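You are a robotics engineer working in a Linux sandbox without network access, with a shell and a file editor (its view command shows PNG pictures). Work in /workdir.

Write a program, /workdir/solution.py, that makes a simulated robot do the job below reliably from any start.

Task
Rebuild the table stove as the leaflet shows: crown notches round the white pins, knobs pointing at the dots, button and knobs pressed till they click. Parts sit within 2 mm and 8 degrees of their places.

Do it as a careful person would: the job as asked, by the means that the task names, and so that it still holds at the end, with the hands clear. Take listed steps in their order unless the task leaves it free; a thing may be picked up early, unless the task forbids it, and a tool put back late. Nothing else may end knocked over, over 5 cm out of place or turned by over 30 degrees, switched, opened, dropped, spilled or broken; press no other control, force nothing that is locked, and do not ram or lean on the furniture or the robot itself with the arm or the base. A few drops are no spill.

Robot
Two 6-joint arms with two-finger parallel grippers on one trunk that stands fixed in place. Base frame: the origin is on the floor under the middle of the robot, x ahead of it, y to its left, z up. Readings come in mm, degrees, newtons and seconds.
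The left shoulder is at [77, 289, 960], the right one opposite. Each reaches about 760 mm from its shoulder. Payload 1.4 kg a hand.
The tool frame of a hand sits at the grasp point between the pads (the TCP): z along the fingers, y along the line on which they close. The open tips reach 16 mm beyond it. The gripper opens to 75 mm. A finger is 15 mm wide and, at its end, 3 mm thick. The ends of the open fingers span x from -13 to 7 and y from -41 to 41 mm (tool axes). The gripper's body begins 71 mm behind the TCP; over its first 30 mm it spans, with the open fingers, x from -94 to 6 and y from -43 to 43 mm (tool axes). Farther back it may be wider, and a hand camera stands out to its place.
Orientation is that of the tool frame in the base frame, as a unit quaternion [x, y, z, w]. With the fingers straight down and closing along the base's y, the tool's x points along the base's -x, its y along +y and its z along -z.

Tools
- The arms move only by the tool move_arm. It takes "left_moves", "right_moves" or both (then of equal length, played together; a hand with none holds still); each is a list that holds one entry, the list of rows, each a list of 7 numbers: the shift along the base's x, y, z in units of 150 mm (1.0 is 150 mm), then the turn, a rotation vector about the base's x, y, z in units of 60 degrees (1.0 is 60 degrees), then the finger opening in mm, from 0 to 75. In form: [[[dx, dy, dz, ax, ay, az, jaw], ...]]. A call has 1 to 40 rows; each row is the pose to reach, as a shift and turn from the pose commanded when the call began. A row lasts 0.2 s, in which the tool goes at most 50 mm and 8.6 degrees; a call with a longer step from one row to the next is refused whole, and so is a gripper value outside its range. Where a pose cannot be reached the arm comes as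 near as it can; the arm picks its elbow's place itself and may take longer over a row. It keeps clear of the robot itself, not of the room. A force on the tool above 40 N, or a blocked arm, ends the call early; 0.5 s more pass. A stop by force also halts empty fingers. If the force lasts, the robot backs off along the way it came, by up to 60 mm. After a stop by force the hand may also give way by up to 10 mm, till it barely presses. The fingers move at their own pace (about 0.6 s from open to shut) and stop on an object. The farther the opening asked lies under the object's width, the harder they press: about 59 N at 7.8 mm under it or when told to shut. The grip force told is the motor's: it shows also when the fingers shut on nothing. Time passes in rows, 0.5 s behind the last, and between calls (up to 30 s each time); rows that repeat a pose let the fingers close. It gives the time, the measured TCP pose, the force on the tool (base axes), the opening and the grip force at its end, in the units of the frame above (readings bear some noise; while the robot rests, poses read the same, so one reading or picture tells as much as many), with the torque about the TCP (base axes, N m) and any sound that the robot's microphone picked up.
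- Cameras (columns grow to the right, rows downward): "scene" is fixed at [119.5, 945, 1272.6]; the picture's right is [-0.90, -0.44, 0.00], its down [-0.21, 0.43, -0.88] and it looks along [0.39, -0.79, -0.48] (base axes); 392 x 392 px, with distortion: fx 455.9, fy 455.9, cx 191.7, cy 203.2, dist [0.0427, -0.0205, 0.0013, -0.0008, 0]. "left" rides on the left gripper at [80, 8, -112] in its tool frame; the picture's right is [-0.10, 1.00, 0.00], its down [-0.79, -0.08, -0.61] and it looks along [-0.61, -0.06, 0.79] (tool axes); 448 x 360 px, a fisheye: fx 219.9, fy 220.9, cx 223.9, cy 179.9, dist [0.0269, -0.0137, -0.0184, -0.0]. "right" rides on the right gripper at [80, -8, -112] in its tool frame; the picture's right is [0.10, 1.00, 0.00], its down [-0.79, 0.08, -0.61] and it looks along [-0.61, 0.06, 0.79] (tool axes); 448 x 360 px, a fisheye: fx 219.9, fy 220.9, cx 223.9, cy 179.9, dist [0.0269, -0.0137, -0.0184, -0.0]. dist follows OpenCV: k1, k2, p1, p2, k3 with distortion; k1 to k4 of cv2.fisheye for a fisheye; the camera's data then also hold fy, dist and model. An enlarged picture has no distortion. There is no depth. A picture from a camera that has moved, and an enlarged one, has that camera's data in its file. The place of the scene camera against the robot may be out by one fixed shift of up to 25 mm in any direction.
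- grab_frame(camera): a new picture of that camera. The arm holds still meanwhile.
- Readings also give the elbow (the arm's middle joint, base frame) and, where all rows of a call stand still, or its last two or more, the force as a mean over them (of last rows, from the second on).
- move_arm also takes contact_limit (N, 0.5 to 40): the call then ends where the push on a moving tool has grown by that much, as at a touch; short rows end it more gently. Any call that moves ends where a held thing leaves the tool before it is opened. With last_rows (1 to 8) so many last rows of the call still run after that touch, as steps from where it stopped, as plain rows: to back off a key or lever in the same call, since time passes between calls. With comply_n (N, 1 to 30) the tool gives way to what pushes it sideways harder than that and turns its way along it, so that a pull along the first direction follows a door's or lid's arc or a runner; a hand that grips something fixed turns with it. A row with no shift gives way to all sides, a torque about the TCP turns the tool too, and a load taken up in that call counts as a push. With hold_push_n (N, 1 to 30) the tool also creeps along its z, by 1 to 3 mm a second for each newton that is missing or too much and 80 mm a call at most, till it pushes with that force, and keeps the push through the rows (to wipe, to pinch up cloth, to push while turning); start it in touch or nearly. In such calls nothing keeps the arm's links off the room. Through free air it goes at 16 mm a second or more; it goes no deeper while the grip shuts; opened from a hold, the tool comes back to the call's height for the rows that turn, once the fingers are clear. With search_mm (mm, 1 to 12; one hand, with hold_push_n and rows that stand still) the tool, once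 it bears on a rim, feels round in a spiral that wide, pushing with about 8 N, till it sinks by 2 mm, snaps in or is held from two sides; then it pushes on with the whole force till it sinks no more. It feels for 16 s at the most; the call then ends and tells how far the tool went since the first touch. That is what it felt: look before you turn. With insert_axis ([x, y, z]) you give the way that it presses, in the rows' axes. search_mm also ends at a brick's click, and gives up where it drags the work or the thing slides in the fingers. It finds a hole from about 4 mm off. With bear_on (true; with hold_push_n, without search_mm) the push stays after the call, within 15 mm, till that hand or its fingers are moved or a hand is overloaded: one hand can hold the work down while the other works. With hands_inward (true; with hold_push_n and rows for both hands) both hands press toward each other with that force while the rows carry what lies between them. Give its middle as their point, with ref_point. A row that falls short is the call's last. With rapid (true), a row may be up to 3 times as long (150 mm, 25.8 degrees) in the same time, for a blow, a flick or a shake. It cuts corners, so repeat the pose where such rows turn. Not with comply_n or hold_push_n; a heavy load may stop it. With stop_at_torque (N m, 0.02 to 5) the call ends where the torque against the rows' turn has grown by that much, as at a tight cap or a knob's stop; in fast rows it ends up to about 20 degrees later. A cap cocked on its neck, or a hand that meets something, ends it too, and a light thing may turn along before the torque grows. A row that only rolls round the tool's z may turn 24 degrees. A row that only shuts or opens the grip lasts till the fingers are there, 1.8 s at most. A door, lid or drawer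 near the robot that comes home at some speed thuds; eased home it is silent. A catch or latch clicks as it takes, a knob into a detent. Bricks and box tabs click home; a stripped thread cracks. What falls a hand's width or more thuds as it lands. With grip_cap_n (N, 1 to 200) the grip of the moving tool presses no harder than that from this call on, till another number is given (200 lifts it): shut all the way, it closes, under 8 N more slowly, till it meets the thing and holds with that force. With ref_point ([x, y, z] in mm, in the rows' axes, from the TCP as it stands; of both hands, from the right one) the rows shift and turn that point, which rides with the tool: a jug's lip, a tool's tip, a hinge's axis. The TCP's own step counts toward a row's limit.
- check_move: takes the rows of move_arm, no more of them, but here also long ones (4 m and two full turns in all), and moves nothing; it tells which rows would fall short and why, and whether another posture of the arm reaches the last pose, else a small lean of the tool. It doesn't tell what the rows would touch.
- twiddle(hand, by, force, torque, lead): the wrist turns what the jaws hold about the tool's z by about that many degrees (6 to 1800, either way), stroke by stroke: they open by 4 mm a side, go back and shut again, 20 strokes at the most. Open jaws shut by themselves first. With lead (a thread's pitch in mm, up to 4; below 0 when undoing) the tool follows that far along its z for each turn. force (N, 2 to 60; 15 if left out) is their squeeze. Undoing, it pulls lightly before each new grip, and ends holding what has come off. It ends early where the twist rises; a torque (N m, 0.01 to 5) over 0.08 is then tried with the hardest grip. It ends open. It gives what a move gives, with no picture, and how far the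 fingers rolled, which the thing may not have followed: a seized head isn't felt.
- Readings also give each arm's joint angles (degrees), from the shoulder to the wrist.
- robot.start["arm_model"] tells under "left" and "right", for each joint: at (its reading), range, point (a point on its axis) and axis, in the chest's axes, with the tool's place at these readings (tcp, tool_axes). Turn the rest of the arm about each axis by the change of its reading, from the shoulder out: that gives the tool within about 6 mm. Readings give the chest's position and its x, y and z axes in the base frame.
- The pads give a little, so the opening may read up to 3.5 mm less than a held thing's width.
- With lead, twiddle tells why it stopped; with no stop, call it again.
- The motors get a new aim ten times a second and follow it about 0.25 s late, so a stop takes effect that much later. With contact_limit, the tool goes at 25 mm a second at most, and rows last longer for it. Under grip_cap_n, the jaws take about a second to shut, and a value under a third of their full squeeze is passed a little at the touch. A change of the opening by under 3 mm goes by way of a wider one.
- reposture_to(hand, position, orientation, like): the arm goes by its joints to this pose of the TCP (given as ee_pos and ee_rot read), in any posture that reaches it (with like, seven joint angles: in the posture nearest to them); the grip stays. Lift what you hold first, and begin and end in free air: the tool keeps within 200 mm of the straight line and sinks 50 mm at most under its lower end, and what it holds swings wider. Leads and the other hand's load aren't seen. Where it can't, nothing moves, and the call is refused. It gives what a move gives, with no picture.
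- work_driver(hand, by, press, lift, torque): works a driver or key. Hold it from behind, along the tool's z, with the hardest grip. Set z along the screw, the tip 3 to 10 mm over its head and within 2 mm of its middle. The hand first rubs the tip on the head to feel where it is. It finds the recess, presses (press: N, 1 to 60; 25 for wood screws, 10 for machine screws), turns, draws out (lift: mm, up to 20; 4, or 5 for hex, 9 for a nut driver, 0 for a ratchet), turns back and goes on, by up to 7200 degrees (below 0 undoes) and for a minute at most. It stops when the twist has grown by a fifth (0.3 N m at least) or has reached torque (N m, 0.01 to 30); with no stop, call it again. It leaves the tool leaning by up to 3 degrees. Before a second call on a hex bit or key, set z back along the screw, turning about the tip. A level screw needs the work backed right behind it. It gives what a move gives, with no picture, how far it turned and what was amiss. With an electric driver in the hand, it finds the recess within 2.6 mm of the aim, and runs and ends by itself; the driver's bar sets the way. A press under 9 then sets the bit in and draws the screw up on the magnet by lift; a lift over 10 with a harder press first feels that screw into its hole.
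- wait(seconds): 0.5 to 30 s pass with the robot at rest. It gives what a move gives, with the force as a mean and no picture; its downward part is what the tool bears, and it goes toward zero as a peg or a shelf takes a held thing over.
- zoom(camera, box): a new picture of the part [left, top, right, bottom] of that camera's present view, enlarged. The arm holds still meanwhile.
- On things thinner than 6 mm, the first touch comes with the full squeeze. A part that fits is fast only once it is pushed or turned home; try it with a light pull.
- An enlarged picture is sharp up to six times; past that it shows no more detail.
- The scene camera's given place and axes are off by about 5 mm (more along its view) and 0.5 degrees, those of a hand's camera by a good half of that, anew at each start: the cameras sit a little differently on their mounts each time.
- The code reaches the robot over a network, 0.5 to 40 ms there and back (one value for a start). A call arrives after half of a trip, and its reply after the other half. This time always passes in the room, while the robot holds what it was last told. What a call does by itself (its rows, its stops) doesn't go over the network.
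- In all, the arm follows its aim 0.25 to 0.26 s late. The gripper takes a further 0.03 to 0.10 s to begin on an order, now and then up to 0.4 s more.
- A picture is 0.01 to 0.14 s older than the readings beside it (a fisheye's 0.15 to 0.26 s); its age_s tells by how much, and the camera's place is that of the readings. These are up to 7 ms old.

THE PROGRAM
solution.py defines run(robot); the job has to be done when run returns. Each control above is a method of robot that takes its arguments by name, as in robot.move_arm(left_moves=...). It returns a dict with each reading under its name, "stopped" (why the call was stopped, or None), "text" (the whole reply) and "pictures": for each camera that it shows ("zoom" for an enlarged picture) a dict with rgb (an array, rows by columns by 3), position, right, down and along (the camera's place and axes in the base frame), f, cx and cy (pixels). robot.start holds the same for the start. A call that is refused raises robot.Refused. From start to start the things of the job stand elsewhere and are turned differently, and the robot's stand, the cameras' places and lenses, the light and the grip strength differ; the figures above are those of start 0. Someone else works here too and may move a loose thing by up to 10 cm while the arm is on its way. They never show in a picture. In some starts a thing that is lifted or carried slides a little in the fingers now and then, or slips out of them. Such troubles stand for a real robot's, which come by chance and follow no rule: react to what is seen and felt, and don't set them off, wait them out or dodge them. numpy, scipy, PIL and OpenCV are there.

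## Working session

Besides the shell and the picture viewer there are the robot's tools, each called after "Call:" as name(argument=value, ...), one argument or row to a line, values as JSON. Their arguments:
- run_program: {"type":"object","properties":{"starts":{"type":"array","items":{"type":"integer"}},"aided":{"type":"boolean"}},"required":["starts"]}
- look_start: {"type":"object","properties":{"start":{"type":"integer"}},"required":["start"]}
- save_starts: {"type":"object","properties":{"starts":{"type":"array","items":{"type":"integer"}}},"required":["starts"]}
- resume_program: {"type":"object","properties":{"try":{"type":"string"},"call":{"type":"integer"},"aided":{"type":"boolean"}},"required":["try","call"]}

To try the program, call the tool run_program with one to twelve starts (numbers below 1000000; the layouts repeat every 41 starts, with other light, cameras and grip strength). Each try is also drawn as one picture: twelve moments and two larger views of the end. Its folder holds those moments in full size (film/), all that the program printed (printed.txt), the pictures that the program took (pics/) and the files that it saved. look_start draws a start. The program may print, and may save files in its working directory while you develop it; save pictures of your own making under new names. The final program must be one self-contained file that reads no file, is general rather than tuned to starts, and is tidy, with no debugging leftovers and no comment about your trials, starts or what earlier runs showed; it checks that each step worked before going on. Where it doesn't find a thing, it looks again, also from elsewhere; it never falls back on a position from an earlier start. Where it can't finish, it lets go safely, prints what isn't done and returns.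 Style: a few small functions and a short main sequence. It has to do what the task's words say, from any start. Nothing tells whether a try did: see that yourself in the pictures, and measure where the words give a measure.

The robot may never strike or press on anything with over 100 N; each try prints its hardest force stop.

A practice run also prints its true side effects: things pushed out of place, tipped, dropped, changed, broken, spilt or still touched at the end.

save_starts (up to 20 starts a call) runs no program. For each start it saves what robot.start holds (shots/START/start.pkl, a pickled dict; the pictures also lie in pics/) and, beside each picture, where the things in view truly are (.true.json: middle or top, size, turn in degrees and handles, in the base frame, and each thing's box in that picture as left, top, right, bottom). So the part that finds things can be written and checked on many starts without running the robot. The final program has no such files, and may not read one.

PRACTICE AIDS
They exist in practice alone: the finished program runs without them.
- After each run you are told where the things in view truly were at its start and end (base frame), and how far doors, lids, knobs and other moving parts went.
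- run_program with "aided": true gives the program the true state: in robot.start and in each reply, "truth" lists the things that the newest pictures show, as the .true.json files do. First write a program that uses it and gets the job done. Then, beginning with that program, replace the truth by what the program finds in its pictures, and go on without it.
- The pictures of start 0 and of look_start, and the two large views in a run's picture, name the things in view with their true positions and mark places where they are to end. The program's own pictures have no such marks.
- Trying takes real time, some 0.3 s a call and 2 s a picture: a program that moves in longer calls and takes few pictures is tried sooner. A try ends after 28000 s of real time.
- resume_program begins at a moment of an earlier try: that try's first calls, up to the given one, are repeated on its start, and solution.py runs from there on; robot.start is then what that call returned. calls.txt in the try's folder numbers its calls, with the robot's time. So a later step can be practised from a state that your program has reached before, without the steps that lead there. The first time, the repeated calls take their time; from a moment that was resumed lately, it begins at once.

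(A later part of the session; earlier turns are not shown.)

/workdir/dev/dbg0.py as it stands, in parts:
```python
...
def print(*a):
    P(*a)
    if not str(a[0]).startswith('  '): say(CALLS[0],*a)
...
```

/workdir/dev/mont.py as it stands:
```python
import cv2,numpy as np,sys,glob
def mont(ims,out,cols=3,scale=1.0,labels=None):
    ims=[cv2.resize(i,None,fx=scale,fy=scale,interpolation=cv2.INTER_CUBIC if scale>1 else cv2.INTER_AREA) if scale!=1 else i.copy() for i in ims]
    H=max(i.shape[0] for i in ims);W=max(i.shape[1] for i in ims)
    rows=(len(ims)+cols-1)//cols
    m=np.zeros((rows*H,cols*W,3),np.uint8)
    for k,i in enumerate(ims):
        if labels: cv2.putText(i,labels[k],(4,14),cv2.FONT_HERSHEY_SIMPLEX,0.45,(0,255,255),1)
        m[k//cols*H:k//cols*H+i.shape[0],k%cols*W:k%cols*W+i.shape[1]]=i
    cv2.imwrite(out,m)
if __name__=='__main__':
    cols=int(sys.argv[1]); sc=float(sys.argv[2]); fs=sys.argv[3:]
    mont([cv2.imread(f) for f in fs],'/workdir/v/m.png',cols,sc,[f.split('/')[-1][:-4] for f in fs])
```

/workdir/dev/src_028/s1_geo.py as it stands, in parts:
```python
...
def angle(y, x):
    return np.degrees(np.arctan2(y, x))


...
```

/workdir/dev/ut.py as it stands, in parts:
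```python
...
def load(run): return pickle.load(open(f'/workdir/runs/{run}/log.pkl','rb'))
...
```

Call:
run_program(
  starts=[87,46,67,45,49,52,55,58,63,71,82,109],
)

```text
start 87: the program ran to its end; ended at 977 s after 557 calls; force stops 0; side effects: none; picture: runs/028_start87/film.png
truly, at the start (base frame, mm): table stove middle [384.0, 242.0, 784.0], turned -90.0 degrees; large burner crown middle [481.0, -1.0, 761.0], turned -82.0 degrees; large flame ring middle [420.0, -100.0, 753.0], turned -1.0 degrees; large stove cap middle [212.0, 145.0, 746.0], turned -91.0 degrees; stove pan support middle [435.0, 601.0, 771.0], turned -180.0 degrees; small burner crown middle [493.0, -197.0, 761.0], turned -144.0 degrees; small flame ring middle [379.0, 16.0, 753.0], turned -22.0 degrees; small stove cap middle [205.0, -109.0, 747.0], turned -13.0 degrees; stove pan support middle [245.0, 548.0, 775.0], turned -96.0 degrees; stove knob middle [300.0, -31.0, 758.0], turned 59.0 degrees; stove knob middle [261.0, -92.0, 758.0], turned 168.0 degrees; spark button middle [335.0, -252.0, 748.0], turned 15.0 degrees; support board middle [347.0, 546.0, 744.0], turned -97.0 degrees; burner board middle [361.0, -92.0, 747.0], turned -92.0 degrees; stove leaflet middle [656.0, 220.0, 873.0], turned -87.0 degrees
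truly, at the end (base frame, mm): table stove middle [384.0, 242.0, 784.0], turned -90.0 degrees; large burner crown middle [402.0, 329.0, 817.0], turned -90.0 degrees; large flame ring middle [402.0, 329.0, 830.0], turned 39.0 degrees; large stove cap middle [402.0, 328.0, 836.0], turned 128.0 degrees; stove pan support middle [403.0, 330.0, 829.0], turned 0.0 degrees; small burner crown middle [402.0, 154.0, 817.0], turned -90.0 degrees; small flame ring middle [402.0, 154.0, 830.0], turned -11.0 degrees; small stove cap middle [402.0, 154.0, 836.0], turned 24.0 degrees; stove pan support middle [403.0, 154.0, 829.0], turned 180.0 degrees; stove knob middle [287.0, 154.0, 813.0], turned -89.0 degrees; stove knob middle [287.0, 330.0, 813.0], turned -90.0 degrees; spark button middle [287.0, 242.0, 811.0], turned -76.0 degrees; support board middle [347.0, 546.0, 744.0], turned -97.0 degrees; burner board middle [360.0, -92.0, 747.0], turned -92.0 degrees
378 Trying again: the pan support is not where it lay
557 The stove is rebuilt.
557 END calls 557 pics 170 real 2064 cpu 195

start 46: the program ran to its end; ended at 1312 s after 764 calls; force stops 0; side effects: none; picture: runs/028_start46/film.png
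truly, at the start (base frame, mm): table stove middle [384.0, 242.0, 784.0], turned -90.0 degrees; large burner crown middle [481.0, -1.0, 761.0], turned -82.0 degrees; large flame ring middle [420.0, -100.0, 753.0], turned -1.0 degrees; large stove cap middle [212.0, 145.0, 746.0], turned -91.0 degrees; stove pan support middle [435.0, 601.0, 771.0], turned -180.0 degrees; small burner crown middle [493.0, -197.0, 761.0], turned -144.0 degrees; small flame ring middle [379.0, 16.0, 753.0], turned -22.0 degrees; small stove cap middle [205.0, -109.0, 747.0], turned -13.0 degrees; stove pan support middle [245.0, 548.0, 775.0], turned -96.0 degrees; stove knob middle [300.0, -31.0, 758.0], turned 59.0 degrees; stove knob middle [261.0, -92.0, 758.0], turned 168.0 degrees; spark button middle [335.0, -252.0, 748.0], turned 15.0 degrees; burner board middle [361.0, -92.0, 747.0], turned -92.0 degrees; support board middle [347.0, 546.0, 744.0], turned -97.0 degrees; stove leaflet middle [656.0, 220.0, 873.0], turned -87.0 degrees
truly, at the end (base frame, mm): table stove middle [384.0, 242.0, 784.0], turned -90.0 degrees; large burner crown middle [402.0, 329.0, 817.0], turned -90.0 degrees; large flame ring middle [402.0, 329.0, 830.0], turned 42.0 degrees; large stove cap middle [212.0, 145.0, 746.0], turned -91.0 degrees; stove pan support middle [435.0, 601.0, 771.0], turned -180.0 degrees; small burner crown middle [402.0, 154.0, 817.0], turned -90.0 degrees; small flame ring middle [403.0, 154.0, 830.0], turned -11.0 degrees; small stove cap middle [404.0, 154.0, 836.0], turned -144.0 degrees; stove pan support middle [245.0, 548.0, 775.0], turned -96.0 degrees; stove knob middle [301.0, -31.0, 758.0], turned 59.0 degrees; stove knob middle [261.0, -91.0, 758.0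], turned 168.0 degrees; spark button middle [335.0, -252.0, 748.0], turned 15.0 degrees; support board middle [347.0, 546.0, 744.0], turned -97.0 degrees; burner board middle [361.0, -92.0, 747.0], turned -92.0 degrees
299 The large flame ring has come off its seat.
456 Trying again: the fingers missed the large cap
469 Trying again: the fingers missed the large cap
485 Trying again: the fingers missed the large cap
502 Trying again: the fingers missed the large cap
519 Trying again: the fingers missed the large cap
540 Trying again: the fingers missed the large cap
560 Trying again: the fingers missed the large cap
582 Trying again: the fingers missed the large cap
600 Trying again: the fingers missed the large cap
613 Trying again: the fingers missed the large cap
630 Trying again: the fingers missed the large cap
646 Trying again: the fingers missed the large cap
657 Trying again: the fingers missed the large cap
672 Trying again: the fingers missed the large cap
690 Trying again: the fingers missed the large cap
705 Trying again: the fingers missed the large cap
720 Trying again: the fingers missed the large cap
736 Trying again: the fingers missed the large cap
750 Trying again: the fingers missed the large cap
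763 Trying again: the fingers missed the large cap
764 Not done: large cap, pan support, pan support, knob, button, knob
764 END calls 764 pics 200 real 2331 cpu 205

start 67: the program ran to its end; ended at 1057 s after 633 calls; force stops 0; side effects: none; picture: runs/028_start67/film.png
truly, at the start (base frame, mm): table stove middle [485.0, 130.0, 784.0], turned -90.0 degrees; large burner crown middle [535.0, -122.0, 761.0], turned 0.0 degrees; large flame ring middle [301.0, -296.0, 750.0], turned -164.0 degrees; large stove cap middle [457.0, -102.0, 760.0], turned -167.0 degrees; stove pan support middle [526.0, 416.0, 775.0], turned 104.0 degrees; small burner crown middle [723.0, -340.0, 753.0], turned 130.0 degrees; small flame ring middle [317.0, -85.0, 751.0], turned -17.0 degrees; small stove cap middle [643.0, -280.0, 746.0], turned 91.0 degrees; stove pan support middle [332.0, 526.0, 771.0], turned 45.0 degrees; stove knob middle [395.0, -124.0, 758.0], turned -175.0 degrees; stove knob middle [372.0, -299.0, 758.0], turned -77.0 degrees; spark button middle [336.0, -354.0, 748.0], turned -61.0 degrees; burner board middle [460.0, -195.0, 747.0], turned -90.0 degrees; support board middle [463.0, 440.0, 744.0], turned -92.0 degrees
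truly, at the end (base frame, mm): table stove middle [485.0, 130.0, 784.0], turned -90.0 degrees; large burner crown middle [502.0, 218.0, 817.0], turned -90.0 degrees; large flame ring middle [502.0, 219.0, 830.0], turned 116.0 degrees; large stove cap middle [502.0, 219.0, 836.0], turned -117.0 degrees; stove pan support middle [503.0, 42.0, 829.0], turned 90.0 degrees; small burner crown middle [503.0, 42.0, 817.0], turned -90.0 degrees; small flame ring middle [504.0, 43.0, 830.0], turned -78.0 degrees; small stove cap middle [504.0, 43.0, 836.0], turned 139.0 degrees; stove pan support middle [503.0, 217.0, 829.0], turned -90.0 degrees; stove knob middle [388.0, 218.0, 813.0], turned -91.0 degrees; stove knob middle [388.0, 42.0, 813.0], turned -90.0 degrees; spark button middle [388.0, 130.0, 811.0], turned -161.0 degrees; burner board middle [460.0, -195.0, 747.0], turned -90.0 degrees; support board middle [463.0, 440.0, 744.0], turned -92.0 degrees
633 The stove is rebuilt.
633 END calls 633 pics 198 real 2135 cpu 201

start 45: the program ran to its end; ended at 1091 s after 655 calls; force stops 0; side effects: none; picture: runs/028_start45/film.png
truly, at the start (base frame, mm): table stove middle [535.0, 80.0, 784.0], turned -90.0 degrees; large burner crown middle [620.0, -234.0, 761.0], turned 171.0 degrees; large flame ring middle [407.0, -447.0, 745.0], turned 88.0 degrees; large stove cap middle [339.0, -83.0, 746.0], turned -173.0 degrees; stove pan support middle [640.0, 462.0, 771.0], turned 150.0 degrees; small burner crown middle [583.0, -350.0, 761.0], turned -74.0 degrees; small flame ring middle [345.0, -205.0, 745.0], turned 63.0 degrees; small stove cap middle [478.0, -279.0, 754.0], turned 14.0 degrees; stove pan support middle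 [397.0, 370.0, 775.0], turned 163.0 degrees; stove knob middle [444.0, -140.0, 758.0], turned -169.0 degrees; stove knob middle [354.0, -265.0, 755.0], turned 16.0 degrees; spark button middle [468.0, -348.0, 756.0], turned -135.0 degrees; burner board middle [510.0, -245.0, 747.0], turned -90.0 degrees
truly, at the end (base frame, mm): table stove middle [535.0, 80.0, 784.0], turned -90.0 degrees; large burner crown middle [553.0, 169.0, 817.0], turned -91.0 degrees; large flame ring middle [554.0, 169.0, 830.0], turned -13.0 degrees; large stove cap middle [554.0, 170.0, 836.0], turned -144.0 degrees; stove pan support middle [553.0, -9.0, 829.0], turned 90.0 degrees; small burner crown middle [553.0, -8.0, 817.0], turned -90.0 degrees; small flame ring middle [554.0, -9.0, 830.0], turned 153.0 degrees; small stove cap middle [554.0, -8.0, 836.0], turned 114.0 degrees; stove pan support middle [554.0, 169.0, 829.0], turned -90.0 degrees; stove knob middle [438.0, 168.0, 813.0], turned -90.0 degrees; stove knob middle [438.0, -8.0, 812.0], turned -90.0 degrees; spark button middle [438.0, 80.0, 811.0], turned 124.0 degrees; burner board middle [513.0, -245.0, 747.0], turned -90.0 degrees; support board middle [516.0, 391.0, 744.0], turned -91.0 degrees
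655 The stove is rebuilt.
655 END calls 655 pics 200 real 2193 cpu 195

start 49: the program ran to its end; ended at 1025 s after 637 calls; force stops 0; side effects: none; picture: runs/028_start49/film.png
truly, at the start (base frame, mm): table stove middle [394.0, 135.0, 784.0], turned -86.0 degrees; large burner crown middle [479.0, -148.0, 761.0], turned -28.0 degrees; large flame ring middle [286.0, -366.0, 745.0], turned 78.0 degrees; large stove cap middle [502.0, -240.0, 754.0], turned 87.0 degrees; stove pan support middle [458.0, 544.0, 771.0], turned 94.0 degrees; small burner crown middle [463.0, -347.0, 753.0], turned -3.0 degrees; small flame ring middle [281.0, -92.0, 753.0], turned 14.0 degrees; small stove cap middle [327.0, -291.0, 754.0], turned 45.0 degrees; stove pan support middle [255.0, 464.0, 775.0], turned 82.0 degrees; stove knob middle [232.0, -121.0, 758.0], turned -15.0 degrees; stove knob middle [188.0, -208.0, 750.0], turned -77.0 degrees; spark button middle [238.0, -241.0, 756.0], turned -169.0 degrees; burner board middle [360.0, -195.0, 747.0], turned -90.0 degrees; stove leaflet middle [656.0, 118.0, 873.0], turned -90.0 degrees; support board middle [375.0, 447.0, 744.0], turned -92.0 degrees
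truly, at the end (base frame, mm): table stove middle [394.0, 134.0, 784.0], turned -86.0 degrees; large burner crown middle [405.0, 224.0, 817.0], turned -86.0 degrees; large flame ring middle [404.0, 224.0, 830.0], turned 132.0 degrees; large stove cap middle [404.0, 224.0, 836.0], turned 152.0 degrees; stove pan support middle [420.0, 48.0, 829.0], turned 4.0 degrees; small burner crown middle [418.0, 49.0, 817.0], turned -85.0 degrees; small flame ring middle [418.0, 49.0, 830.0], turned 89.0 degrees; small stove cap middle [418.0, 49.0, 836.0], turned 90.0 degrees; stove pan support middle [406.0, 223.0, 829.0], turned 4.0 degrees; stove knob middle [304.0, 39.0, 813.0], turned -85.0 degrees; stove knob middle [291.0, 215.0, 813.0], turned -85.0 degrees; spark button middle [297.0, 127.0, 811.0], turned -165.0 degrees; burner board middle [360.0, -195.0, 747.0], turned -90.0 degrees; support board middle [375.0, 447.0, 744.0], turned -92.0 degrees
637 The stove is rebuilt.
637 END calls 637 pics 194 real 2079 cpu 191

start 52: the program ran to its end; ended at 1018 s after 604 calls; force stops 0; side effects: none; picture: runs/028_start52/film.png
truly, at the start (base frame, mm): table stove middle [435.0, 230.0, 784.0], turned -90.0 degrees; large burner crown middle [482.0, 5.0, 761.0], turned -84.0 degrees; large flame ring middle [455.0, -277.0, 745.0], turned -134.0 degrees; large stove cap middle [253.0, 157.0, 746.0], turned -13.0 degrees; stove pan support middle [561.0, 558.0, 771.0], turned 80.0 degrees; small burner crown middle [505.0, -133.0, 761.0], turned -45.0 degrees; small flame ring middle [610.0, -77.0, 745.0], turned 81.0 degrees; small stove cap middle [402.0, -43.0, 759.0], turned 173.0 degrees; stove pan support middle [320.0,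 530.0, 775.0], turned 35.0 degrees; stove knob middle [330.0, -63.0, 758.0], turned 91.0 degrees; stove knob middle [284.0, -94.0, 758.0], turned 18.0 degrees; spark button middle [288.0, -257.0, 748.0], turned -110.0 degrees; support board middle [415.0, 522.0, 744.0], turned -90.0 degrees; burner board middle [410.0, -95.0, 747.0], turned -90.0 degrees; stove leaflet middle [682.0, 185.0, 873.0], turned -90.0 degrees
truly, at the end (base frame, mm): table stove middle [435.0, 230.0, 784.0], turned -90.0 degrees; large burner crown middle [453.0, 318.0, 817.0], turned -90.0 degrees; large flame ring middle [453.0, 318.0, 830.0], turned -35.0 degrees; large stove cap middle [453.0, 317.0, 836.0], turned 7.0 degrees; stove pan support middle [454.0, 142.0, 829.0], turned 0.0 degrees; small burner crown middle [453.0, 142.0, 817.0], turned -90.0 degrees; small flame ring middle [454.0, 142.0, 830.0], turned -90.0 degrees; small stove cap middle [454.0, 142.0, 836.0], turned -15.0 degrees; stove pan support middle [453.0, 319.0, 829.0], turned 90.0 degrees; stove knob middle [338.0, 142.0, 813.0], turned -90.0 degrees; stove knob middle [338.0, 318.0, 813.0], turned -89.0 degrees; spark button middle [338.0, 230.0, 811.0], turned 159.0 degrees; support board middle [415.0, 522.0, 744.0], turned -90.0 degrees; burner board middle [410.0, -95.0, 747.0], turned -90.0 degrees
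604 The stove is rebuilt.
604 END calls 604 pics 185 real 2057 cpu 186

start 55: the program ran to its end; ended at 1181 s after 751 calls; force stops 0; side effects: none; picture: runs/028_start55/film.png
truly, at the start (base frame, mm): table stove middle [443.0, 187.0, 784.0], turned -92.0 degrees; large burner crown middle [567.0, -59.0, 753.0], turned -18.0 degrees; large flame ring middle [280.0, -340.0, 745.0], turned 47.0 degrees; large stove cap middle [237.0, -230.0, 746.0], turned -14.0 degrees; stove pan support middle [516.0, 538.0, 775.0], turned -117.0 degrees; small burner crown middle [735.0, -152.0, 753.0], turned -165.0 degrees; small flame ring middle [268.0, 25.0, 745.0], turned 99.0 degrees; small stove cap middle [467.0, -265.0, 747.0], turned 26.0 degrees; stove pan support middle [286.0, 574.0, 771.0], turned 82.0 degrees; stove knob middle [362.0, -66.0, 758.0], turned -80.0 degrees; stove knob middle [349.0, -136.0, 758.0], turned -117.0 degrees; spark button middle [407.0, -299.0, 748.0], turned 46.0 degrees; burner board middle [410.0, -145.0, 747.0], turned -90.0 degrees; support board middle [414.0, 485.0, 744.0], turned -92.0 degrees; stove leaflet middle [708.0, 207.0, 873.0], turned -91.0 degrees
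truly, at the end (base frame, mm): table stove middle [443.0, 187.0, 784.0], turned -92.0 degrees; large burner crown middle [464.0, 274.0, 817.0], turned -92.0 degrees; large flame ring middle [464.0, 273.0, 830.0], turned 154.0 degrees; large stove cap middle [463.0, 273.0, 836.0], turned 54.0 degrees; stove pan support middle [459.0, 98.0, 829.0], turned 179.0 degrees; small burner crown middle [458.0, 98.0, 817.0], turned -92.0 degrees; small flame ring middle [458.0, 99.0, 830.0], turned 69.0 degrees; small stove cap middle [458.0, 99.0, 836.0], turned -85.0 degrees; stove pan support middle [463.0, 274.0, 829.0], turned -92.0 degrees; stove knob middle [348.0, 278.0, 813.0], turned -91.0 degrees; stove knob middle [343.0, 102.0, 813.0], turned -91.0 degrees; spark button middle [346.0, 190.0, 811.0], turned 113.0 degrees; support board middle [414.0, 485.0, 744.0], turned -92.0 degrees; burner board middle [410.0, -145.0, 747.0], turned -90.0 degrees
751 The stove is rebuilt.
751 END calls 751 pics 223 real 2288 cpu 211

start 58: the program ran to its end; ended at 967 s after 608 calls; force stops 0; side effects: none; picture: runs/028_start58/film.png
truly, at the start (base frame, mm): table stove middle [485.0, 130.0, 784.0], turned -90.0 degrees; large burner crown middle [559.0, -144.0, 761.0], turned 98.0 degrees; large flame ring middle [305.0, -29.0, 745.0], turned -137.0 degrees; large stove cap middle [307.0, -232.0, 751.0], turned 92.0 degrees; stove pan support middle [594.0, 510.0, 771.0], turned 47.0 degrees; small burner crown middle [584.0, -273.0, 761.0], turned -106.0 degrees; small flame ring middle [544.0, -381.0, 745.0], turned -87.0 degrees; small stove cap middle [476.0, -233.0, 754.0], turned 171.0 degrees; stove pan support middle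 [369.0, 512.0, 771.0], turned -13.0 degrees; stove knob middle [397.0, -121.0, 758.0], turned -56.0 degrees; stove knob middle [279.0, -163.0, 750.0], turned -20.0 degrees; spark button middle [379.0, -300.0, 756.0], turned -60.0 degrees; burner board middle [460.0, -195.0, 747.0], turned -90.0 degrees
truly, at the end (base frame, mm): table stove middle [485.0, 130.0, 784.0], turned -90.0 degrees; large burner crown middle [503.0, 217.0, 817.0], turned -90.0 degrees; large flame ring middle [503.0, 217.0, 830.0], turned -138.0 degrees; large stove cap middle [504.0, 216.0, 836.0], turned -106.0 degrees; stove pan support middle [503.0, 41.0, 829.0], turned 0.0 degrees; small burner crown middle [503.0, 42.0, 817.0], turned -92.0 degrees; small flame ring middle [503.0, 42.0, 830.0], turned -179.0 degrees; small stove cap middle [503.0, 42.0, 836.0], turned -119.0 degrees; stove pan support middle [504.0, 218.0, 829.0], turned -90.0 degrees; stove knob middle [388.0, 42.0, 813.0], turned -90.0 degrees; stove knob middle [388.0, 218.0, 813.0], turned -90.0 degrees; spark button middle [388.0, 130.0, 811.0], turned -160.0 degrees; support board middle [451.0, 432.0, 744.0], turned -92.0 degrees; burner board middle [460.0, -195.0, 747.0], turned -90.0 degrees
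608 The stove is rebuilt.
608 END calls 608 pics 195 real 2035 cpu 167

start 63: the program ran to its end; ended at 1070 s after 617 calls; force stops 0; side effects: none; picture: runs/028_start63/film.png
truly, at the start (base frame, mm): table stove middle [435.0, 230.0, 784.0], turned -90.0 degrees; large burner crown middle [484.0, -64.0, 761.0], turned -48.0 degrees; large flame ring middle [256.0, 65.0, 745.0], turned 106.0 degrees; large stove cap middle [257.0, 241.0, 746.0], turned 105.0 degrees; stove pan support middle [511.0, 579.0, 775.0], turned -176.0 degrees; small burner crown middle [531.0, -202.0, 761.0], turned 74.0 degrees; small flame ring middle [379.0, -41.0, 753.0], turned -44.0 degrees; small stove cap middle [594.0, -130.0, 746.0], turned 137.0 degrees; stove pan support middle [287.0, 536.0, 771.0], turned 4.0 degrees; stove knob middle [301.0, -79.0, 758.0], turned -19.0 degrees; stove knob middle [235.0, -122.0, 750.0], turned 44.0 degrees; spark button middle [408.0, -237.0, 748.0], turned 4.0 degrees; burner board middle [410.0, -95.0, 747.0], turned -90.0 degrees; support board middle [419.0, 542.0, 744.0], turned -84.0 degrees
truly, at the end (base frame, mm): table stove middle [435.0, 230.0, 784.0], turned -90.0 degrees; large burner crown middle [453.0, 319.0, 817.0], turned -90.0 degrees; large flame ring middle [453.0, 319.0, 830.0], turned -164.0 degrees; large stove cap middle [453.0, 320.0, 836.0], turned -85.0 degrees; stove pan support middle [453.0, 318.0, 829.0], turned 180.0 degrees; small burner crown middle [453.0, 143.0, 817.0], turned -90.0 degrees; small flame ring middle [453.0, 143.0, 830.0], turned -24.0 degrees; small stove cap middle [454.0, 144.0, 836.0], turned 7.0 degrees; stove pan support middle [452.0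, 142.0, 829.0], turned -90.0 degrees; stove knob middle [338.0, 142.0, 813.0], turned -90.0 degrees; stove knob middle [338.0, 318.0, 813.0], turned -91.0 degrees; spark button middle [338.0, 230.0, 811.0], turned 74.0 degrees; support board middle [419.0, 543.0, 744.0], turned -84.0 degrees; burner board middle [410.0, -95.0, 747.0], turned -90.0 degrees
199 Trying again: the part slipped out of the fingers
617 The stove is rebuilt.
617 END calls 617 pics 205 real 2146 cpu 206

start 71: the program ran to its end; ended at 1249 s after 744 calls; force stops 0; side effects: none; picture: runs/028_start71/film.png
truly, at the start (base frame, mm): table stove middle [509.0, 237.0, 784.0], turned 86.0 degrees; large burner crown middle [541.0, -25.0, 761.0], turned -30.0 degrees; large flame ring middle [552.0, -106.0, 753.0], turned -117.0 degrees; large stove cap middle [354.0, -183.0, 750.0], turned 119.0 degrees; stove pan support middle [658.0, 576.0, 771.0], turned 169.0 degrees; small burner crown middle [562.0, -183.0, 761.0], turned -53.0 degrees; small flame ring middle [326.0, -69.0, 745.0], turned -18.0 degrees; small stove cap middle [708.0, -80.0, 746.0], turned -132.0 degrees; stove pan support middle [470.0, 618.0, 771.0], turned 9.0 degrees; stove knob middle [464.0, 12.0, 758.0], turned -132.0 degrees; stove knob middle [462.0, -107.0, 758.0], turned -26.0 degrees; spark button middle [465.0, -164.0, 756.0], turned 173.0 degrees; burner board middle [510.0, -95.0, 747.0], turned -90.0 degrees
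truly, at the end (base frame, mm): table stove middle [509.0, 237.0, 784.0], turned 86.0 degrees; large burner crown middle [486.0, 151.0, 817.0], turned 86.0 degrees; large flame ring middle [486.0, 151.0, 830.0], turned 79.0 degrees; large stove cap middle [486.0, 151.0, 836.0], turned 64.0 degrees; stove pan support middle [486.0, 151.0, 829.0], turned -4.0 degrees; small burner crown middle [497.0, 326.0, 817.0], turned 87.0 degrees; small flame ring middle [497.0, 325.0, 830.0], turned 49.0 degrees; small stove cap middle [497.0, 325.0, 836.0], turned 114.0 degrees; stove pan support middle [497.0, 326.0, 829.0], turned -4.0 degrees; stove knob middle [600.0, 144.0, 813.0], turned 86.0 degrees; stove knob middle [611.0, 319.0, 813.0], turned 87.0 degrees; spark button middle [605.0, 231.0, 811.0], turned -180.0 degrees; support board middle [496.0, 545.0, 744.0], turned -87.0 degrees
744 The stove is rebuilt.
744 END calls 744 pics 196 real 2371 cpu 206

start 82: the program ran to its end; ended at 1244 s after 707 calls; force stops 0; side effects: none; picture: runs/028_start82/film.png
truly, at the start (base frame, mm): table stove middle [561.0, 148.0, 784.0], turned -90.0 degrees; large burner crown middle [660.0, -123.0, 761.0], turned 60.0 degrees; large flame ring middle [398.0, -249.0, 750.0], turned -180.0 degrees; large stove cap middle [578.0, -338.0, 746.0], turned 42.0 degrees; stove pan support middle [670.0, 468.0, 771.0], turned -28.0 degrees; small burner crown middle [660.0, -270.0, 761.0], turned -160.0 degrees; small flame ring middle [411.0, -311.0, 750.0], turned -135.0 degrees; stove pan support middle [458.0, 513.0, 771.0], turned 162.0 degrees; stove knob middle [489.0, -94.0, 758.0], turned 75.0 degrees; stove knob middle [375.0, -112.0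, 750.0], turned 27.0 degrees; spark button middle [504.0, -220.0, 756.0], turned -169.0 degrees
truly, at the end (base frame, mm): table stove middle [561.0, 148.0, 784.0], turned -90.0 degrees; large burner crown middle [579.0, 237.0, 817.0], turned -90.0 degrees; large flame ring middle [580.0, 237.0, 830.0], turned -2.0 degrees; large stove cap middle [580.0, 237.0, 836.0], turned 103.0 degrees; stove pan support middle [579.0, 237.0, 829.0], turned -90.0 degrees; small burner crown middle [579.0, 61.0, 817.0], turned -90.0 degrees; small flame ring middle [580.0, 61.0, 830.0], turned -35.0 degrees; small stove cap middle [580.0, 61.0, 836.0], turned 20.0 degrees; stove pan support middle [579.0, 61.0, 829.0], turned 90.0 degrees; stove knob middle [464.0, 236.0, 813.0], turned -90.0 degrees; stove knob middle [464.0, 60.0, 813.0], turned -90.0 degrees; spark button middle [464.0, 148.0, 811.0], turned 62.0 degrees; support board middle [543.0, 430.0, 744.0], turned -90.0 degrees
707 The stove is rebuilt.
707 END calls 707 pics 185 real 2343 cpu 203

start 109: the program ran to its end; ended at 1549 s after 895 calls; force stops 0; side effects: none; picture: runs/028_start109/film.png
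truly, at the start (base frame, mm): table stove middle [429.0, 181.0, 784.0], turned -88.0 degrees; large burner crown middle [567.0, -80.0, 753.0], turned -99.0 degrees; large flame ring middle [452.0, -85.0, 753.0], turned 64.0 degrees; large stove cap middle [379.0, -147.0, 754.0], turned -106.0 degrees; stove pan support middle [595.0, 546.0, 771.0], turned 84.0 degrees; small burner crown middle [494.0, -327.0, 753.0], turned -102.0 degrees; small flame ring middle [284.0, -263.0, 751.0], turned -37.0 degrees; small stove cap middle [255.0, -156.0, 747.0], turned -63.0 degrees; stove pan support middle [290.0, 512.0, 771.0], turned 99.0 degrees; stove knob middle [390.0, -13.0, 754.0], turned -87.0 degrees; stove knob middle [336.0, -209.0, 758.0], turned 90.0 degrees; spark button middle [338.0, -326.0, 748.0], turned -41.0 degrees; burner board middle [410.0, -145.0, 747.0], turned -90.0 degrees; stove leaflet middle [705.0, 180.0, 873.0], turned -90.0 degrees; support board middle [426.0, 500.0, 744.0], turned -85.0 degrees
truly, at the end (base frame, mm): table stove middle [429.0, 181.0, 784.0], turned -88.0 degrees; large burner crown middle [445.0, 270.0, 817.0], turned -88.0 degrees; large flame ring middle [445.0, 271.0, 830.0], turned 116.0 degrees; large stove cap middle [445.0, 271.0, 836.0], turned -104.0 degrees; stove pan support middle [445.0, 270.0, 829.0], turned 2.0 degrees; small burner crown middle [450.0, 94.0, 817.0], turned -88.0 degrees; small flame ring middle [451.0, 94.0, 830.0], turned 114.0 degrees; small stove cap middle [452.0, 93.0, 836.0], turned -32.0 degrees; stove pan support middle [450.0, 94.0, 829.0], turned 92.0 degrees; stove knob middle [330.0, 266.0, 813.0], turned -89.0 degrees; stove knob middle [335.0, 90.0, 813.0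], turned -89.0 degrees; spark button middle [332.0, 178.0, 811.0], turned -120.0 degrees; support board middle [426.0, 500.0, 744.0], turned -85.0 degrees; burner board middle [410.0, -145.0, 747.0], turned -90.0 degrees
268 Trying again: the small flame ring is not where it lay
702 Trying again: the knob is not where it lay
720 Trying again: the hand didn't get down to the knob
728 Trying again: the knob is not where it lay
745 Trying again: the knob is not where it lay
766 Trying again: the knob is not where it lay
784 Trying again: the hand didn't get down to the knob
792 Trying again: the hand didn't get to the knob
895 The stove is rebuilt.
895 END calls 895 pics 285 real 2782 cpu 301
```

```bash
cd /workdir; grep -n -B12 -A14 "come off" runs/028_start46/all.txt | cut -c1-190; echo ...; grep -A32 -m1 "LEG .* large cap" runs/028_start46/all.txt | cut -c1-210; echo; grep -A10 -m1 "LEG .* large cap" runs/028_start87/all.txt | cut -c1-210
```

```text
83- 286  513   insert 1 calls 1 [ 1.5 -3.6  1.3] F [-2.2  1.8 10. ]
84- 287  514   press True calls 1 [ 1.6 -3.5  2.2] F [-0.2  1.3  4.4]
85- 290  517   v98 misplacement 0.52 [ 6.  -1.7  0.   0.  -1.7  1.1]
86- 291  517   v99 stove 0.78 [ 0.2  0.2 -0.2 -0.4 -0.9 -0. ]
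87- 291  517   seated? large flame ring [0.73 0.   2.29 1.05 0.68]
88- 291  517 REVIEW
89- 295  525   v101 misplacement 0.83 [ 7.8  2.8  0.   2.4 -4.5  3.1]
90- 296  525   v102 stove 0.79 [ 0.3  0.2 -0.1  0.7  0.8 -0.1]
91- 296  525   seated? large flame ring [1.32 0.   2.38 0.84 0.24]
92- 298  528   v103 misplacement 0.81 [ 7.7  2.6  0.   3.5 -4.9  3.1]
93- 299  528   v104 stove 0.81 [ 0.1 -0.1 -0.1  1.7  0.4  0. ]
94- 299  528   seated? large flame ring [1.34 0.   1.34 1.34 0.27]
95: 299  528 The large flame ring has come off its seat.
96- 301  532 v105 [402. 332. 802.] nothing
97- 310  550 scan 4 views ['large flame ring']
98- 312  554   v111 misplacement 0.72 [-0.4  0.2  0.   0.8 -0.3  0.8]
99- 313  554   v112 stove 0.89 [-0.1  0.3  0.2  0.4 -0.   0.7]
100- 313  554   seated? small flame ring [0.05 0.   0.16 0.03 0.41]
101- 315  557   v113 misplacement 0.59 [ 0.3  0.1 -0.   0.9  0.8 -0.3]
102- 316  557   v114 stove 0.86 [ 0.3  0.2 -0.1  0.4  0.7 -0.6]
103- 316  557   seated? large crown [0.02 0.02 0.23 0.01 0.58]
104- 316  557   reviewed [0. 0. 0. 0. 0. 0.]
105- 360  642 scan 21 views ['large flame ring']
106- 363  653 v137 [402. 300. 802.] large flame ring 0.85 [404. 327. 828.] tilt 8; large flame ring 0.85 [404. 327. 828.] tilt 8;
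107- 363  653 LEG seat large flame ring left cost 0.2 tilt 10 off 0 [404. 327. 828.] -> [402. 332. 825.]
108- 365  660   v139 measure_loose 0.66 [-0.3 -0.7  0.   0.3 -0.7  0.5]
109- 368  664   v140 measure_loose 0.61 [ 0.   0.2  0.  -1.   0.6 -0.1]
...
 445  753 LEG seat large cap left cost 65.3 tilt 5 off 5 [213. 146. 740.] -> [402. 332. 831.]
 447  758   v169 measure_loose 0.82 [-1.   0.4  0.  -1.4 -1.7  0.9]
 452  767   move l {'contact_limit': 16} [9.01 1.27] z 770.1 F [ 0.2 -0.2 -0.2] stopped in row 6 (left hand): the force on the tool changed by as much as was asked; the commanded pose now lies on the row's line
 453  768   move l {'contact_limit': 16} [9.26 0.86] z 769.3 F [ 0.3 -0.3 -1. ] stopped in row 3 (left hand): the force on the tool changed by as much as was asked; the commanded pose now lies on the row's line
 454  769   move l {'contact_limit': 16} [9.16 0.44] z 769.2 F [ 1.1 -1.2 -0.8] stopped in row 3 (left hand): the force on the tool changed by as much as was asked; the commanded pose now lies on the row's line
 454  769   lower short 5.8 [-6.1  2.8] F [ 1.1 -1.2 -0.8]
 456  772 Trying again: the fingers missed the large cap
 458  776 v170 [212. 144. 740.] large cap 0.79 [213. 143. 740.] tilt 0;
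 458  776 LEG seat large cap left cost 65.7 tilt 5 off 5 [213. 143. 740.] -> [402. 332. 831.]
 460  781   v172 measure_loose 0.89 [-0.3  0.5 -0.  -1.6  1.1  0.6]
 466  790   move l {'contact_limit': 16} [16.91  0.93] z 777.7 F [ 0.9 -1.2 -0.8] stopped in row 4 (left hand): the force on the tool changed by as much as was asked; the commanded pose now lies on the row's li
 467  792   move l {'contact_limit': 16} [16.14  1.98] z 777.5 F [ 1.  -1.1  0.3] stopped in row 3 (left hand): the force on the tool changed by as much as was asked; the commanded pose now lies on the row's li
 467  792   lower short 14.4 [-6.2  0.6] F [ 1.  -1.1  0.3]
 469  794 Trying again: the fingers missed the large cap
 471  798 v173 [212. 144. 740.] large cap 0.78 [213. 143. 740.] tilt 0;
 471  798 LEG seat large cap left cost 70.1 tilt 5 off 5 [213. 143. 740.] -> [402. 332. 831.]
 473  803   v175 measure_loose 0.81 [-0.3  0.4 -0.  -1.4  1.4  0.7]
 480  813   move l {'contact_limit': 16} [14.95  0.76] z 777.5 F [-0.2 -0.3 -0.3] stopped in row 4 (left hand): the force on the tool changed by as much as was asked; the commanded pose now lies on the row's li
 481  814   move l {'contact_limit': 16} [14.07  1.33] z 776.0 F [ 0.9 -0.6  1.4] stopped in row 3 (left hand): the force on the tool changed by as much as was asked; the commanded pose now lies on the row's li
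 482  816   move l {'contact_limit': 16} [13.94  1.86] z 775.0 F [-0.4  1.4 -0.5] stopped in row 3 (left hand): the force on the tool changed by as much as was asked; the commanded pose now lies on the row's li
 483  817   move l {'contact_limit': 16} [13.54  1.24] z 774.6 F [ 0.5  0.3 -0.8] stopped in row 3 (left hand): the force on the tool changed by as much as was asked; the commanded pose now lies on the row's li
 483  817   lower short 11.4 [-6.5  0.7] F [ 0.5  0.3 -0.8]
 485  819 Trying again: the fingers missed the large cap
 487  823 v176 [212. 144. 740.] large cap 0.81 [213. 143. 740.] tilt 0;
 487  823 LEG seat large cap left cost 74.8 tilt 5 off 5 [213. 143. 740.] -> [402. 332. 831.]
 489  828   v178 measure_loose 0.85 [-0.2  0.5 -0.  -1.3  1.4  0.2]
 497  839   move l {'contact_limit': 16} [14.99  0.38] z 776.8 F [-0.2 -0.1  0.3] stopped in row 4 (left hand): the force on the tool changed by as much as was asked; the commanded pose now lies on the row's li
 498  840   move l {'contact_limit': 16} [14.77  1.16] z 776.1 F [-0.5 -0.1 -1. ] stopped in row 3 (left hand): the force on the tool changed by as much as was asked; the commanded pose now lies on the row's li
 499  842   move l {'contact_limit': 16} [14.62  2.07] z 773.9 F [ 0.7 -0.3  0. ] stopped in row 3 (left hand): the force on the tool changed by as much as was asked; the commanded pose now lies on the row's li
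 500  843   move l {'contact_limit': 16} [14.27  1.71] z 773.6 F [ 1.7 -0.3  0.1] stopped in row 3 (left hand): the force on the tool changed by as much as was asked; the commanded pose now lies on the row's li
 500  843   lower short 10.8 [-8.5  1.5] F [ 1.7 -0.3  0.1]
 502  845 Trying again: the fingers missed the large cap
 504  849 v179 [212. 144. 740.] large cap 0.82 [213. 143. 740.] tilt 0;

 282  522 LEG stop large cap right cost 61.3 tilt 8 off 5 [216. 148. 740.] -> [380. -80. 748.]
 285  534   v97 measure_loose 0.77 [-0.6  0.1  0.  -2.6  0.9  1. ]
 291  543   lower short -1.3 [-0.3 -1. ] F [-0.1  2.2  0.3]
 292  544   lower short 1.8 [-1.3  0.7] F [-0.4 -1.7  0.3]
 296  550   lower short 1.4 [1.  0.2] F [0.1 0.3 0.7]
 298  553   gap 50.4 off [-0.2 -0.1  0.2 -0.5 -0.5 -1.4]
 301  558   v98 measure_held 0.95 [ 0.5  0.   0.   0.7  1.  -0.1]
 307  567 LEG seat large cap left cost 1.0 tilt 10 off 0 [381. -80. 746.] -> [405. 331. 831.]
 311  578   v100 measure_loose 0.92 [-0.2  1.   0.  -4.  -6.   3.5]
 314  582   v101 measure_loose 0.92 [-0.  -0.1  0.   0.8  0.3  0. ]
 316  585   lower short 1.8 [ 1.2 -0.8] F [-0.1 -0.7  0.4]
```

```bash
cd /workdir; grep -E "LEG .* large cap|lower short" runs/028_start46/all.txt | awk '$1>=445' | cut -c1-120 | head -44; cd dev; python - <<'E'
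from ut import *
M=pickle.load(open('/workdir/runs/028_start46/moves.pkl','rb'))
for m in M:
    if 446<=m['call']<=469: print(m['call'],m['stack'][-3:-1],m['tool'][:3,3].round(1),'z',m['tool'][:3,2].round(2),'xd %.0f'%angle(m['tool'][1,0],m['tool'][0,0]),'cmd-read',(m['cmd']-m['reading'])[:3,3].round(1),m['F'],m['gap'],bool(m['stopped']))
E
```

```text
 445  753 LEG seat large cap left cost 65.3 tilt 5 off 5 [213. 146. 740.] -> [402. 332. 831.]
 454  769   lower short 5.8 [-6.1  2.8] F [ 1.1 -1.2 -0.8]
 458  776 LEG seat large cap left cost 65.7 tilt 5 off 5 [213. 143. 740.] -> [402. 332. 831.]
 467  792   lower short 14.4 [-6.2  0.6] F [ 1.  -1.1  0.3]
 471  798 LEG seat large cap left cost 70.1 tilt 5 off 5 [213. 143. 740.] -> [402. 332. 831.]
 483  817   lower short 11.4 [-6.5  0.7] F [ 0.5  0.3 -0.8]
 487  823 LEG seat large cap left cost 74.8 tilt 5 off 5 [213. 143. 740.] -> [402. 332. 831.]
 500  843   lower short 10.8 [-8.5  1.5] F [ 1.7 -0.3  0.1]
 504  849 LEG stop large cap right cost 79.0 tilt 8 off 5 [213. 143. 740.] -> [420. -40. 748.]
 517  877   lower short 2.6 [-0.2  0.1] F [-0.5  0.4  0. ]
 521  883 LEG stop large cap right cost 60.5 tilt 17 off 5 [213. 146. 741.] -> [300. 100. 802.]
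 523  891 LEG stop large cap right cost 76.2 tilt 8 off 5 [211. 147. 742.] -> [420. -40. 748.]
 538  916   lower short 2.6 [-1.5 -1. ] F [-3.  -1.4  4.2]
 542  922 LEG seat large cap left cost 66.2 tilt 10 off 5 [212. 147. 741.] -> [402. 332. 831.]
 545  931 LEG stop large cap right cost 78.9 tilt 8 off 5 [211. 145. 741.] -> [420. -40. 748.]
 558  958   lower short 2.5 [-2.3 -1.6] F [-2.  -2.1  3.6]
 562  964 LEG stop large cap right cost 63.5 tilt 17 off 5 [213. 146. 741.] -> [300. 100. 802.]
 564  971 LEG seat large cap left cost 78.8 tilt 5 off 5 [211. 148. 742.] -> [402. 332. 831.]
 580  997   lower short 10.9 [-7.6  6.4] F [ 1.2 -0.6 -1.2]
 584 1005 LEG seat large cap left cost 90.7 tilt 5 off 5 [213. 143. 740.] -> [402. 332. 831.]
 598 1028   lower short 4.7 [-8.4  6.9] F [-0.6  0.3 -0.1]
 602 1035 LEG seat large cap left cost 95.9 tilt 5 off 5 [213. 143. 740.] -> [402. 332. 831.]
 611 1051   lower short 7.6 [-5.1  5.5] F [-0.7  0.6  0.8]
 615 1058 LEG seat large cap left cost 98.5 tilt 5 off 5 [213. 143. 740.] -> [402. 332. 831.]
 628 1079   lower short 12.6 [-6.1  1. ] F [ 0.3 -0.9  0.2]
 632 1085 LEG seat large cap left cost 103.1 tilt 5 off 5 [213. 143. 740.] -> [402. 332. 831.]
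 644 1106   lower short 4.7 [-7.3  5.6] F [-0.1 -1.2  0.4]
 648 1113 LEG seat large cap left cost 104.6 tilt 5 off 5 [213. 143. 740.] -> [402. 332. 831.]
 655 1126   lower short 13.6 [-4.8  0.5] F [0.  0.7 0.1]
 659 1132 LEG seat large cap left cost 109.7 tilt 5 off 5 [213. 143. 740.] -> [402. 332. 831.]
 670 1152   lower short 6.0 [-6.1  4.1] F [ 1.  -1.1  0.6]
 674 1159 LEG seat large cap left cost 111.2 tilt 5 off 5 [213. 142. 740.] -> [402. 332. 831.]
 688 1180   lower short 12.1 [-4.9  0.7] F [ 1.5  0.1 -0.2]
 692 1187 LEG seat large cap left cost 116.3 tilt 5 off 5 [213. 143. 740.] -> [402. 332. 831.]
 703 1205   lower short 5.6 [-7.2  5. ] F [-0.4 -0.3 -1.1]
 707 1212 LEG seat large cap left cost 118.8 tilt 5 off 5 [214. 143. 740.] -> [402. 332. 831.]
 718 1230   lower short 11.7 [-5.3  1.2] F [0.2 0.2 2.5]
 722 1237 LEG seat large cap left cost 123.3 tilt 5 off 5 [213. 143. 740.] -> [402. 332. 831.]
 734 1257   lower short 4.4 [-7.2  6.9] F [-0.3 -0.1  1.6]
 738 1265 LEG seat large cap left cost 125.4 tilt 5 off 5 [213. 143. 740.] -> [402. 332. 831.]
 748 1281   lower short 11.4 [-8.8  0.4] F [-0.8 -0.3  0.2]
 752 1288 LEG seat large cap left cost 130.4 tilt 5 off 5 [213. 143. 740.] -> [402. 332. 831.]
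 761 1304   lower short 8.8 [-4.4  4. ] F [ 0.7 -0.9 -0.5]
446 ['move', 'approach'] [242.9 144.9 850.9] z [ 0.08 -0.   -1.  ] xd 175 cmd-read [ 0.1  0.2 -0.2] [ 0.1 -0.1 -0.6] 61.6 False
448 ['approach', 'settle'] [208.2 144.8 818.8] z [ 0.08 -0.01 -1.  ] xd 175 cmd-read [ 0.5  0.3 -0.5] [ 0.2 -0.1  0.2] 61.6 False
449 ['approach', 'lower'] [209.4 144.5 787.2] z [ 0.07 -0.01 -1.  ] xd 176 cmd-read [-0.2  0.3 -0.3] [-0.8  0.3  1.1] 61.6 False
450 ['approach', 'lower'] [208.8 145.5 784.2] z [ 0.08 -0.02 -1.  ] xd 175 cmd-read [-0.5 -0.7 -0.1] [-0.7  0.2  0.7] 61.6 False
451 ['approach', 'lower'] [208.6 144.6 784. ] z [ 0.08 -0.02 -1.  ] xd 175 cmd-read [-0.5 -0.8  0.2] [-1.6  0.3  0.9] 61.6 False
452 ['pick', 'lower'] [203.2 146.7 770.1] z [ 0.07 -0.01 -1.  ] xd 176 cmd-read [ 5.3 -3.4 -6.5] [ 0.2 -0.2 -0.2] 61.6 True
453 ['pick', 'lower'] [202.6 147.6 769.3] z [ 0.07 -0.01 -1.  ] xd 175 cmd-read [ 6.3 -3.4 -5.9] [ 0.3 -0.3 -1. ] 61.6 True
454 ['pick', 'lower'] [202.6 147.1 769.2] z [ 0.08 -0.01 -1.  ] xd 175 cmd-read [ 6.4 -2.9 -5.9] [ 1.1 -1.2 -0.8] 61.6 True
455 ['move', 'let_go'] [204.5 145.7 769.9] z [ 0.09 -0.02 -1.  ] xd 175 cmd-read [-1.9  1.4 -0.9] [-0.9  0.   0.6] 61.6 False
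456 ['move', 'let_go'] [203.9 146.8 795.2] z [ 0.09 -0.03 -1.  ] xd 176 cmd-read [-1.3  0.7 -1.3] [ 0.7 -0.4 -1.1] 61.6 False
457 ['close_up', 'go_over'] [270.  166.6 953. ] z [-0.11 -0.18 -0.98] xd -107 cmd-read [-1.8  0.5 -2.4] [-0.2 -0.1 -0.1] 61.6 False
459 ['move', 'approach'] [241.5 141.1 849. ] z [ 0.1   0.01 -0.99] xd -165 cmd-read [-1.3  1.4 -2. ] [-0.7  0.2 -0.1] 61.6 False
461 ['approach', 'settle'] [209.5 144.2 817.3] z [ 0.08  0.01 -1.  ] xd -165 cmd-read [-2.1  1.5 -1.1] [ 0.1  0.9 -0.4] 61.6 False
462 ['approach', 'settle'] [209.6 143.6 818. ] z [ 0.07  0.02 -1.  ] xd -165 cmd-read [-2.8  1.8 -1. ] [-0.8  0.5  0.8] 61.6 False
463 ['approach', 'lower'] [207.7 144.3 787. ] z [ 0.08  0.01 -1.  ] xd -165 cmd-read [-1.6  1.  -0.9] [0.1 0.7 0.1] 61.6 False
464 ['approach', 'lower'] [208.8 143.8 787.3] z [ 0.08  0.01 -1.  ] xd -165 cmd-read [-1.5  0.7 -1.2] [-0.7  1.8  1.5] 61.6 False
465 ['approach', 'lower'] [209.3 143.1 784.7] z [ 0.08  0.01 -1.  ] xd -165 cmd-read [-1.7  1.2 -1.8] [-0.4  0.9  0.6] 61.6 False
466 ['pick', 'lower'] [205.3 143.6 777.7] z [ 0.06  0.01 -1.  ] xd -165 cmd-read [  2.6   0.4 -16.7] [ 0.9 -1.2 -0.8] 61.6 True
467 ['pick', 'lower'] [202.9 144.  777.5] z [ 0.05  0.01 -1.  ] xd -166 cmd-read [  6.7  -1.2 -14.6] [ 1.  -1.1  0.3] 61.6 True
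468 ['move', 'let_go'] [203.3 144.3 777.3] z [ 0.05  0.02 -1.  ] xd -166 cmd-read [-0.4 -0.3  0.2] [0.3 0.  0.4] 61.6 False
469 ['move', 'let_go'] [204.9 143.8 801.6] z [ 0.06  0.01 -1.  ] xd -166 cmd-read [-2.1  0.2  0.9] [ 0.5 -0.5 -0.4] 61.6 False
```

```bash
cd /workdir; ls runs/028_start46/film | head -20; sed -n 452,456p runs/028_start46/calls.txt | cut -c1-400
```

```text
00_0s.png
01_44s.png
02_94s.png
03_140s.png
04_221s.png
05_317s.png
06_436s.png
07_599s.png
08_823s.png
09_964s.png
10_1128s.png
11_1312s.png
452 766.7 s move_arm
453 767.9 s move_arm
454 769.1 s move_arm
455 770.1 s move_arm
456 771.6 s move_arm
```

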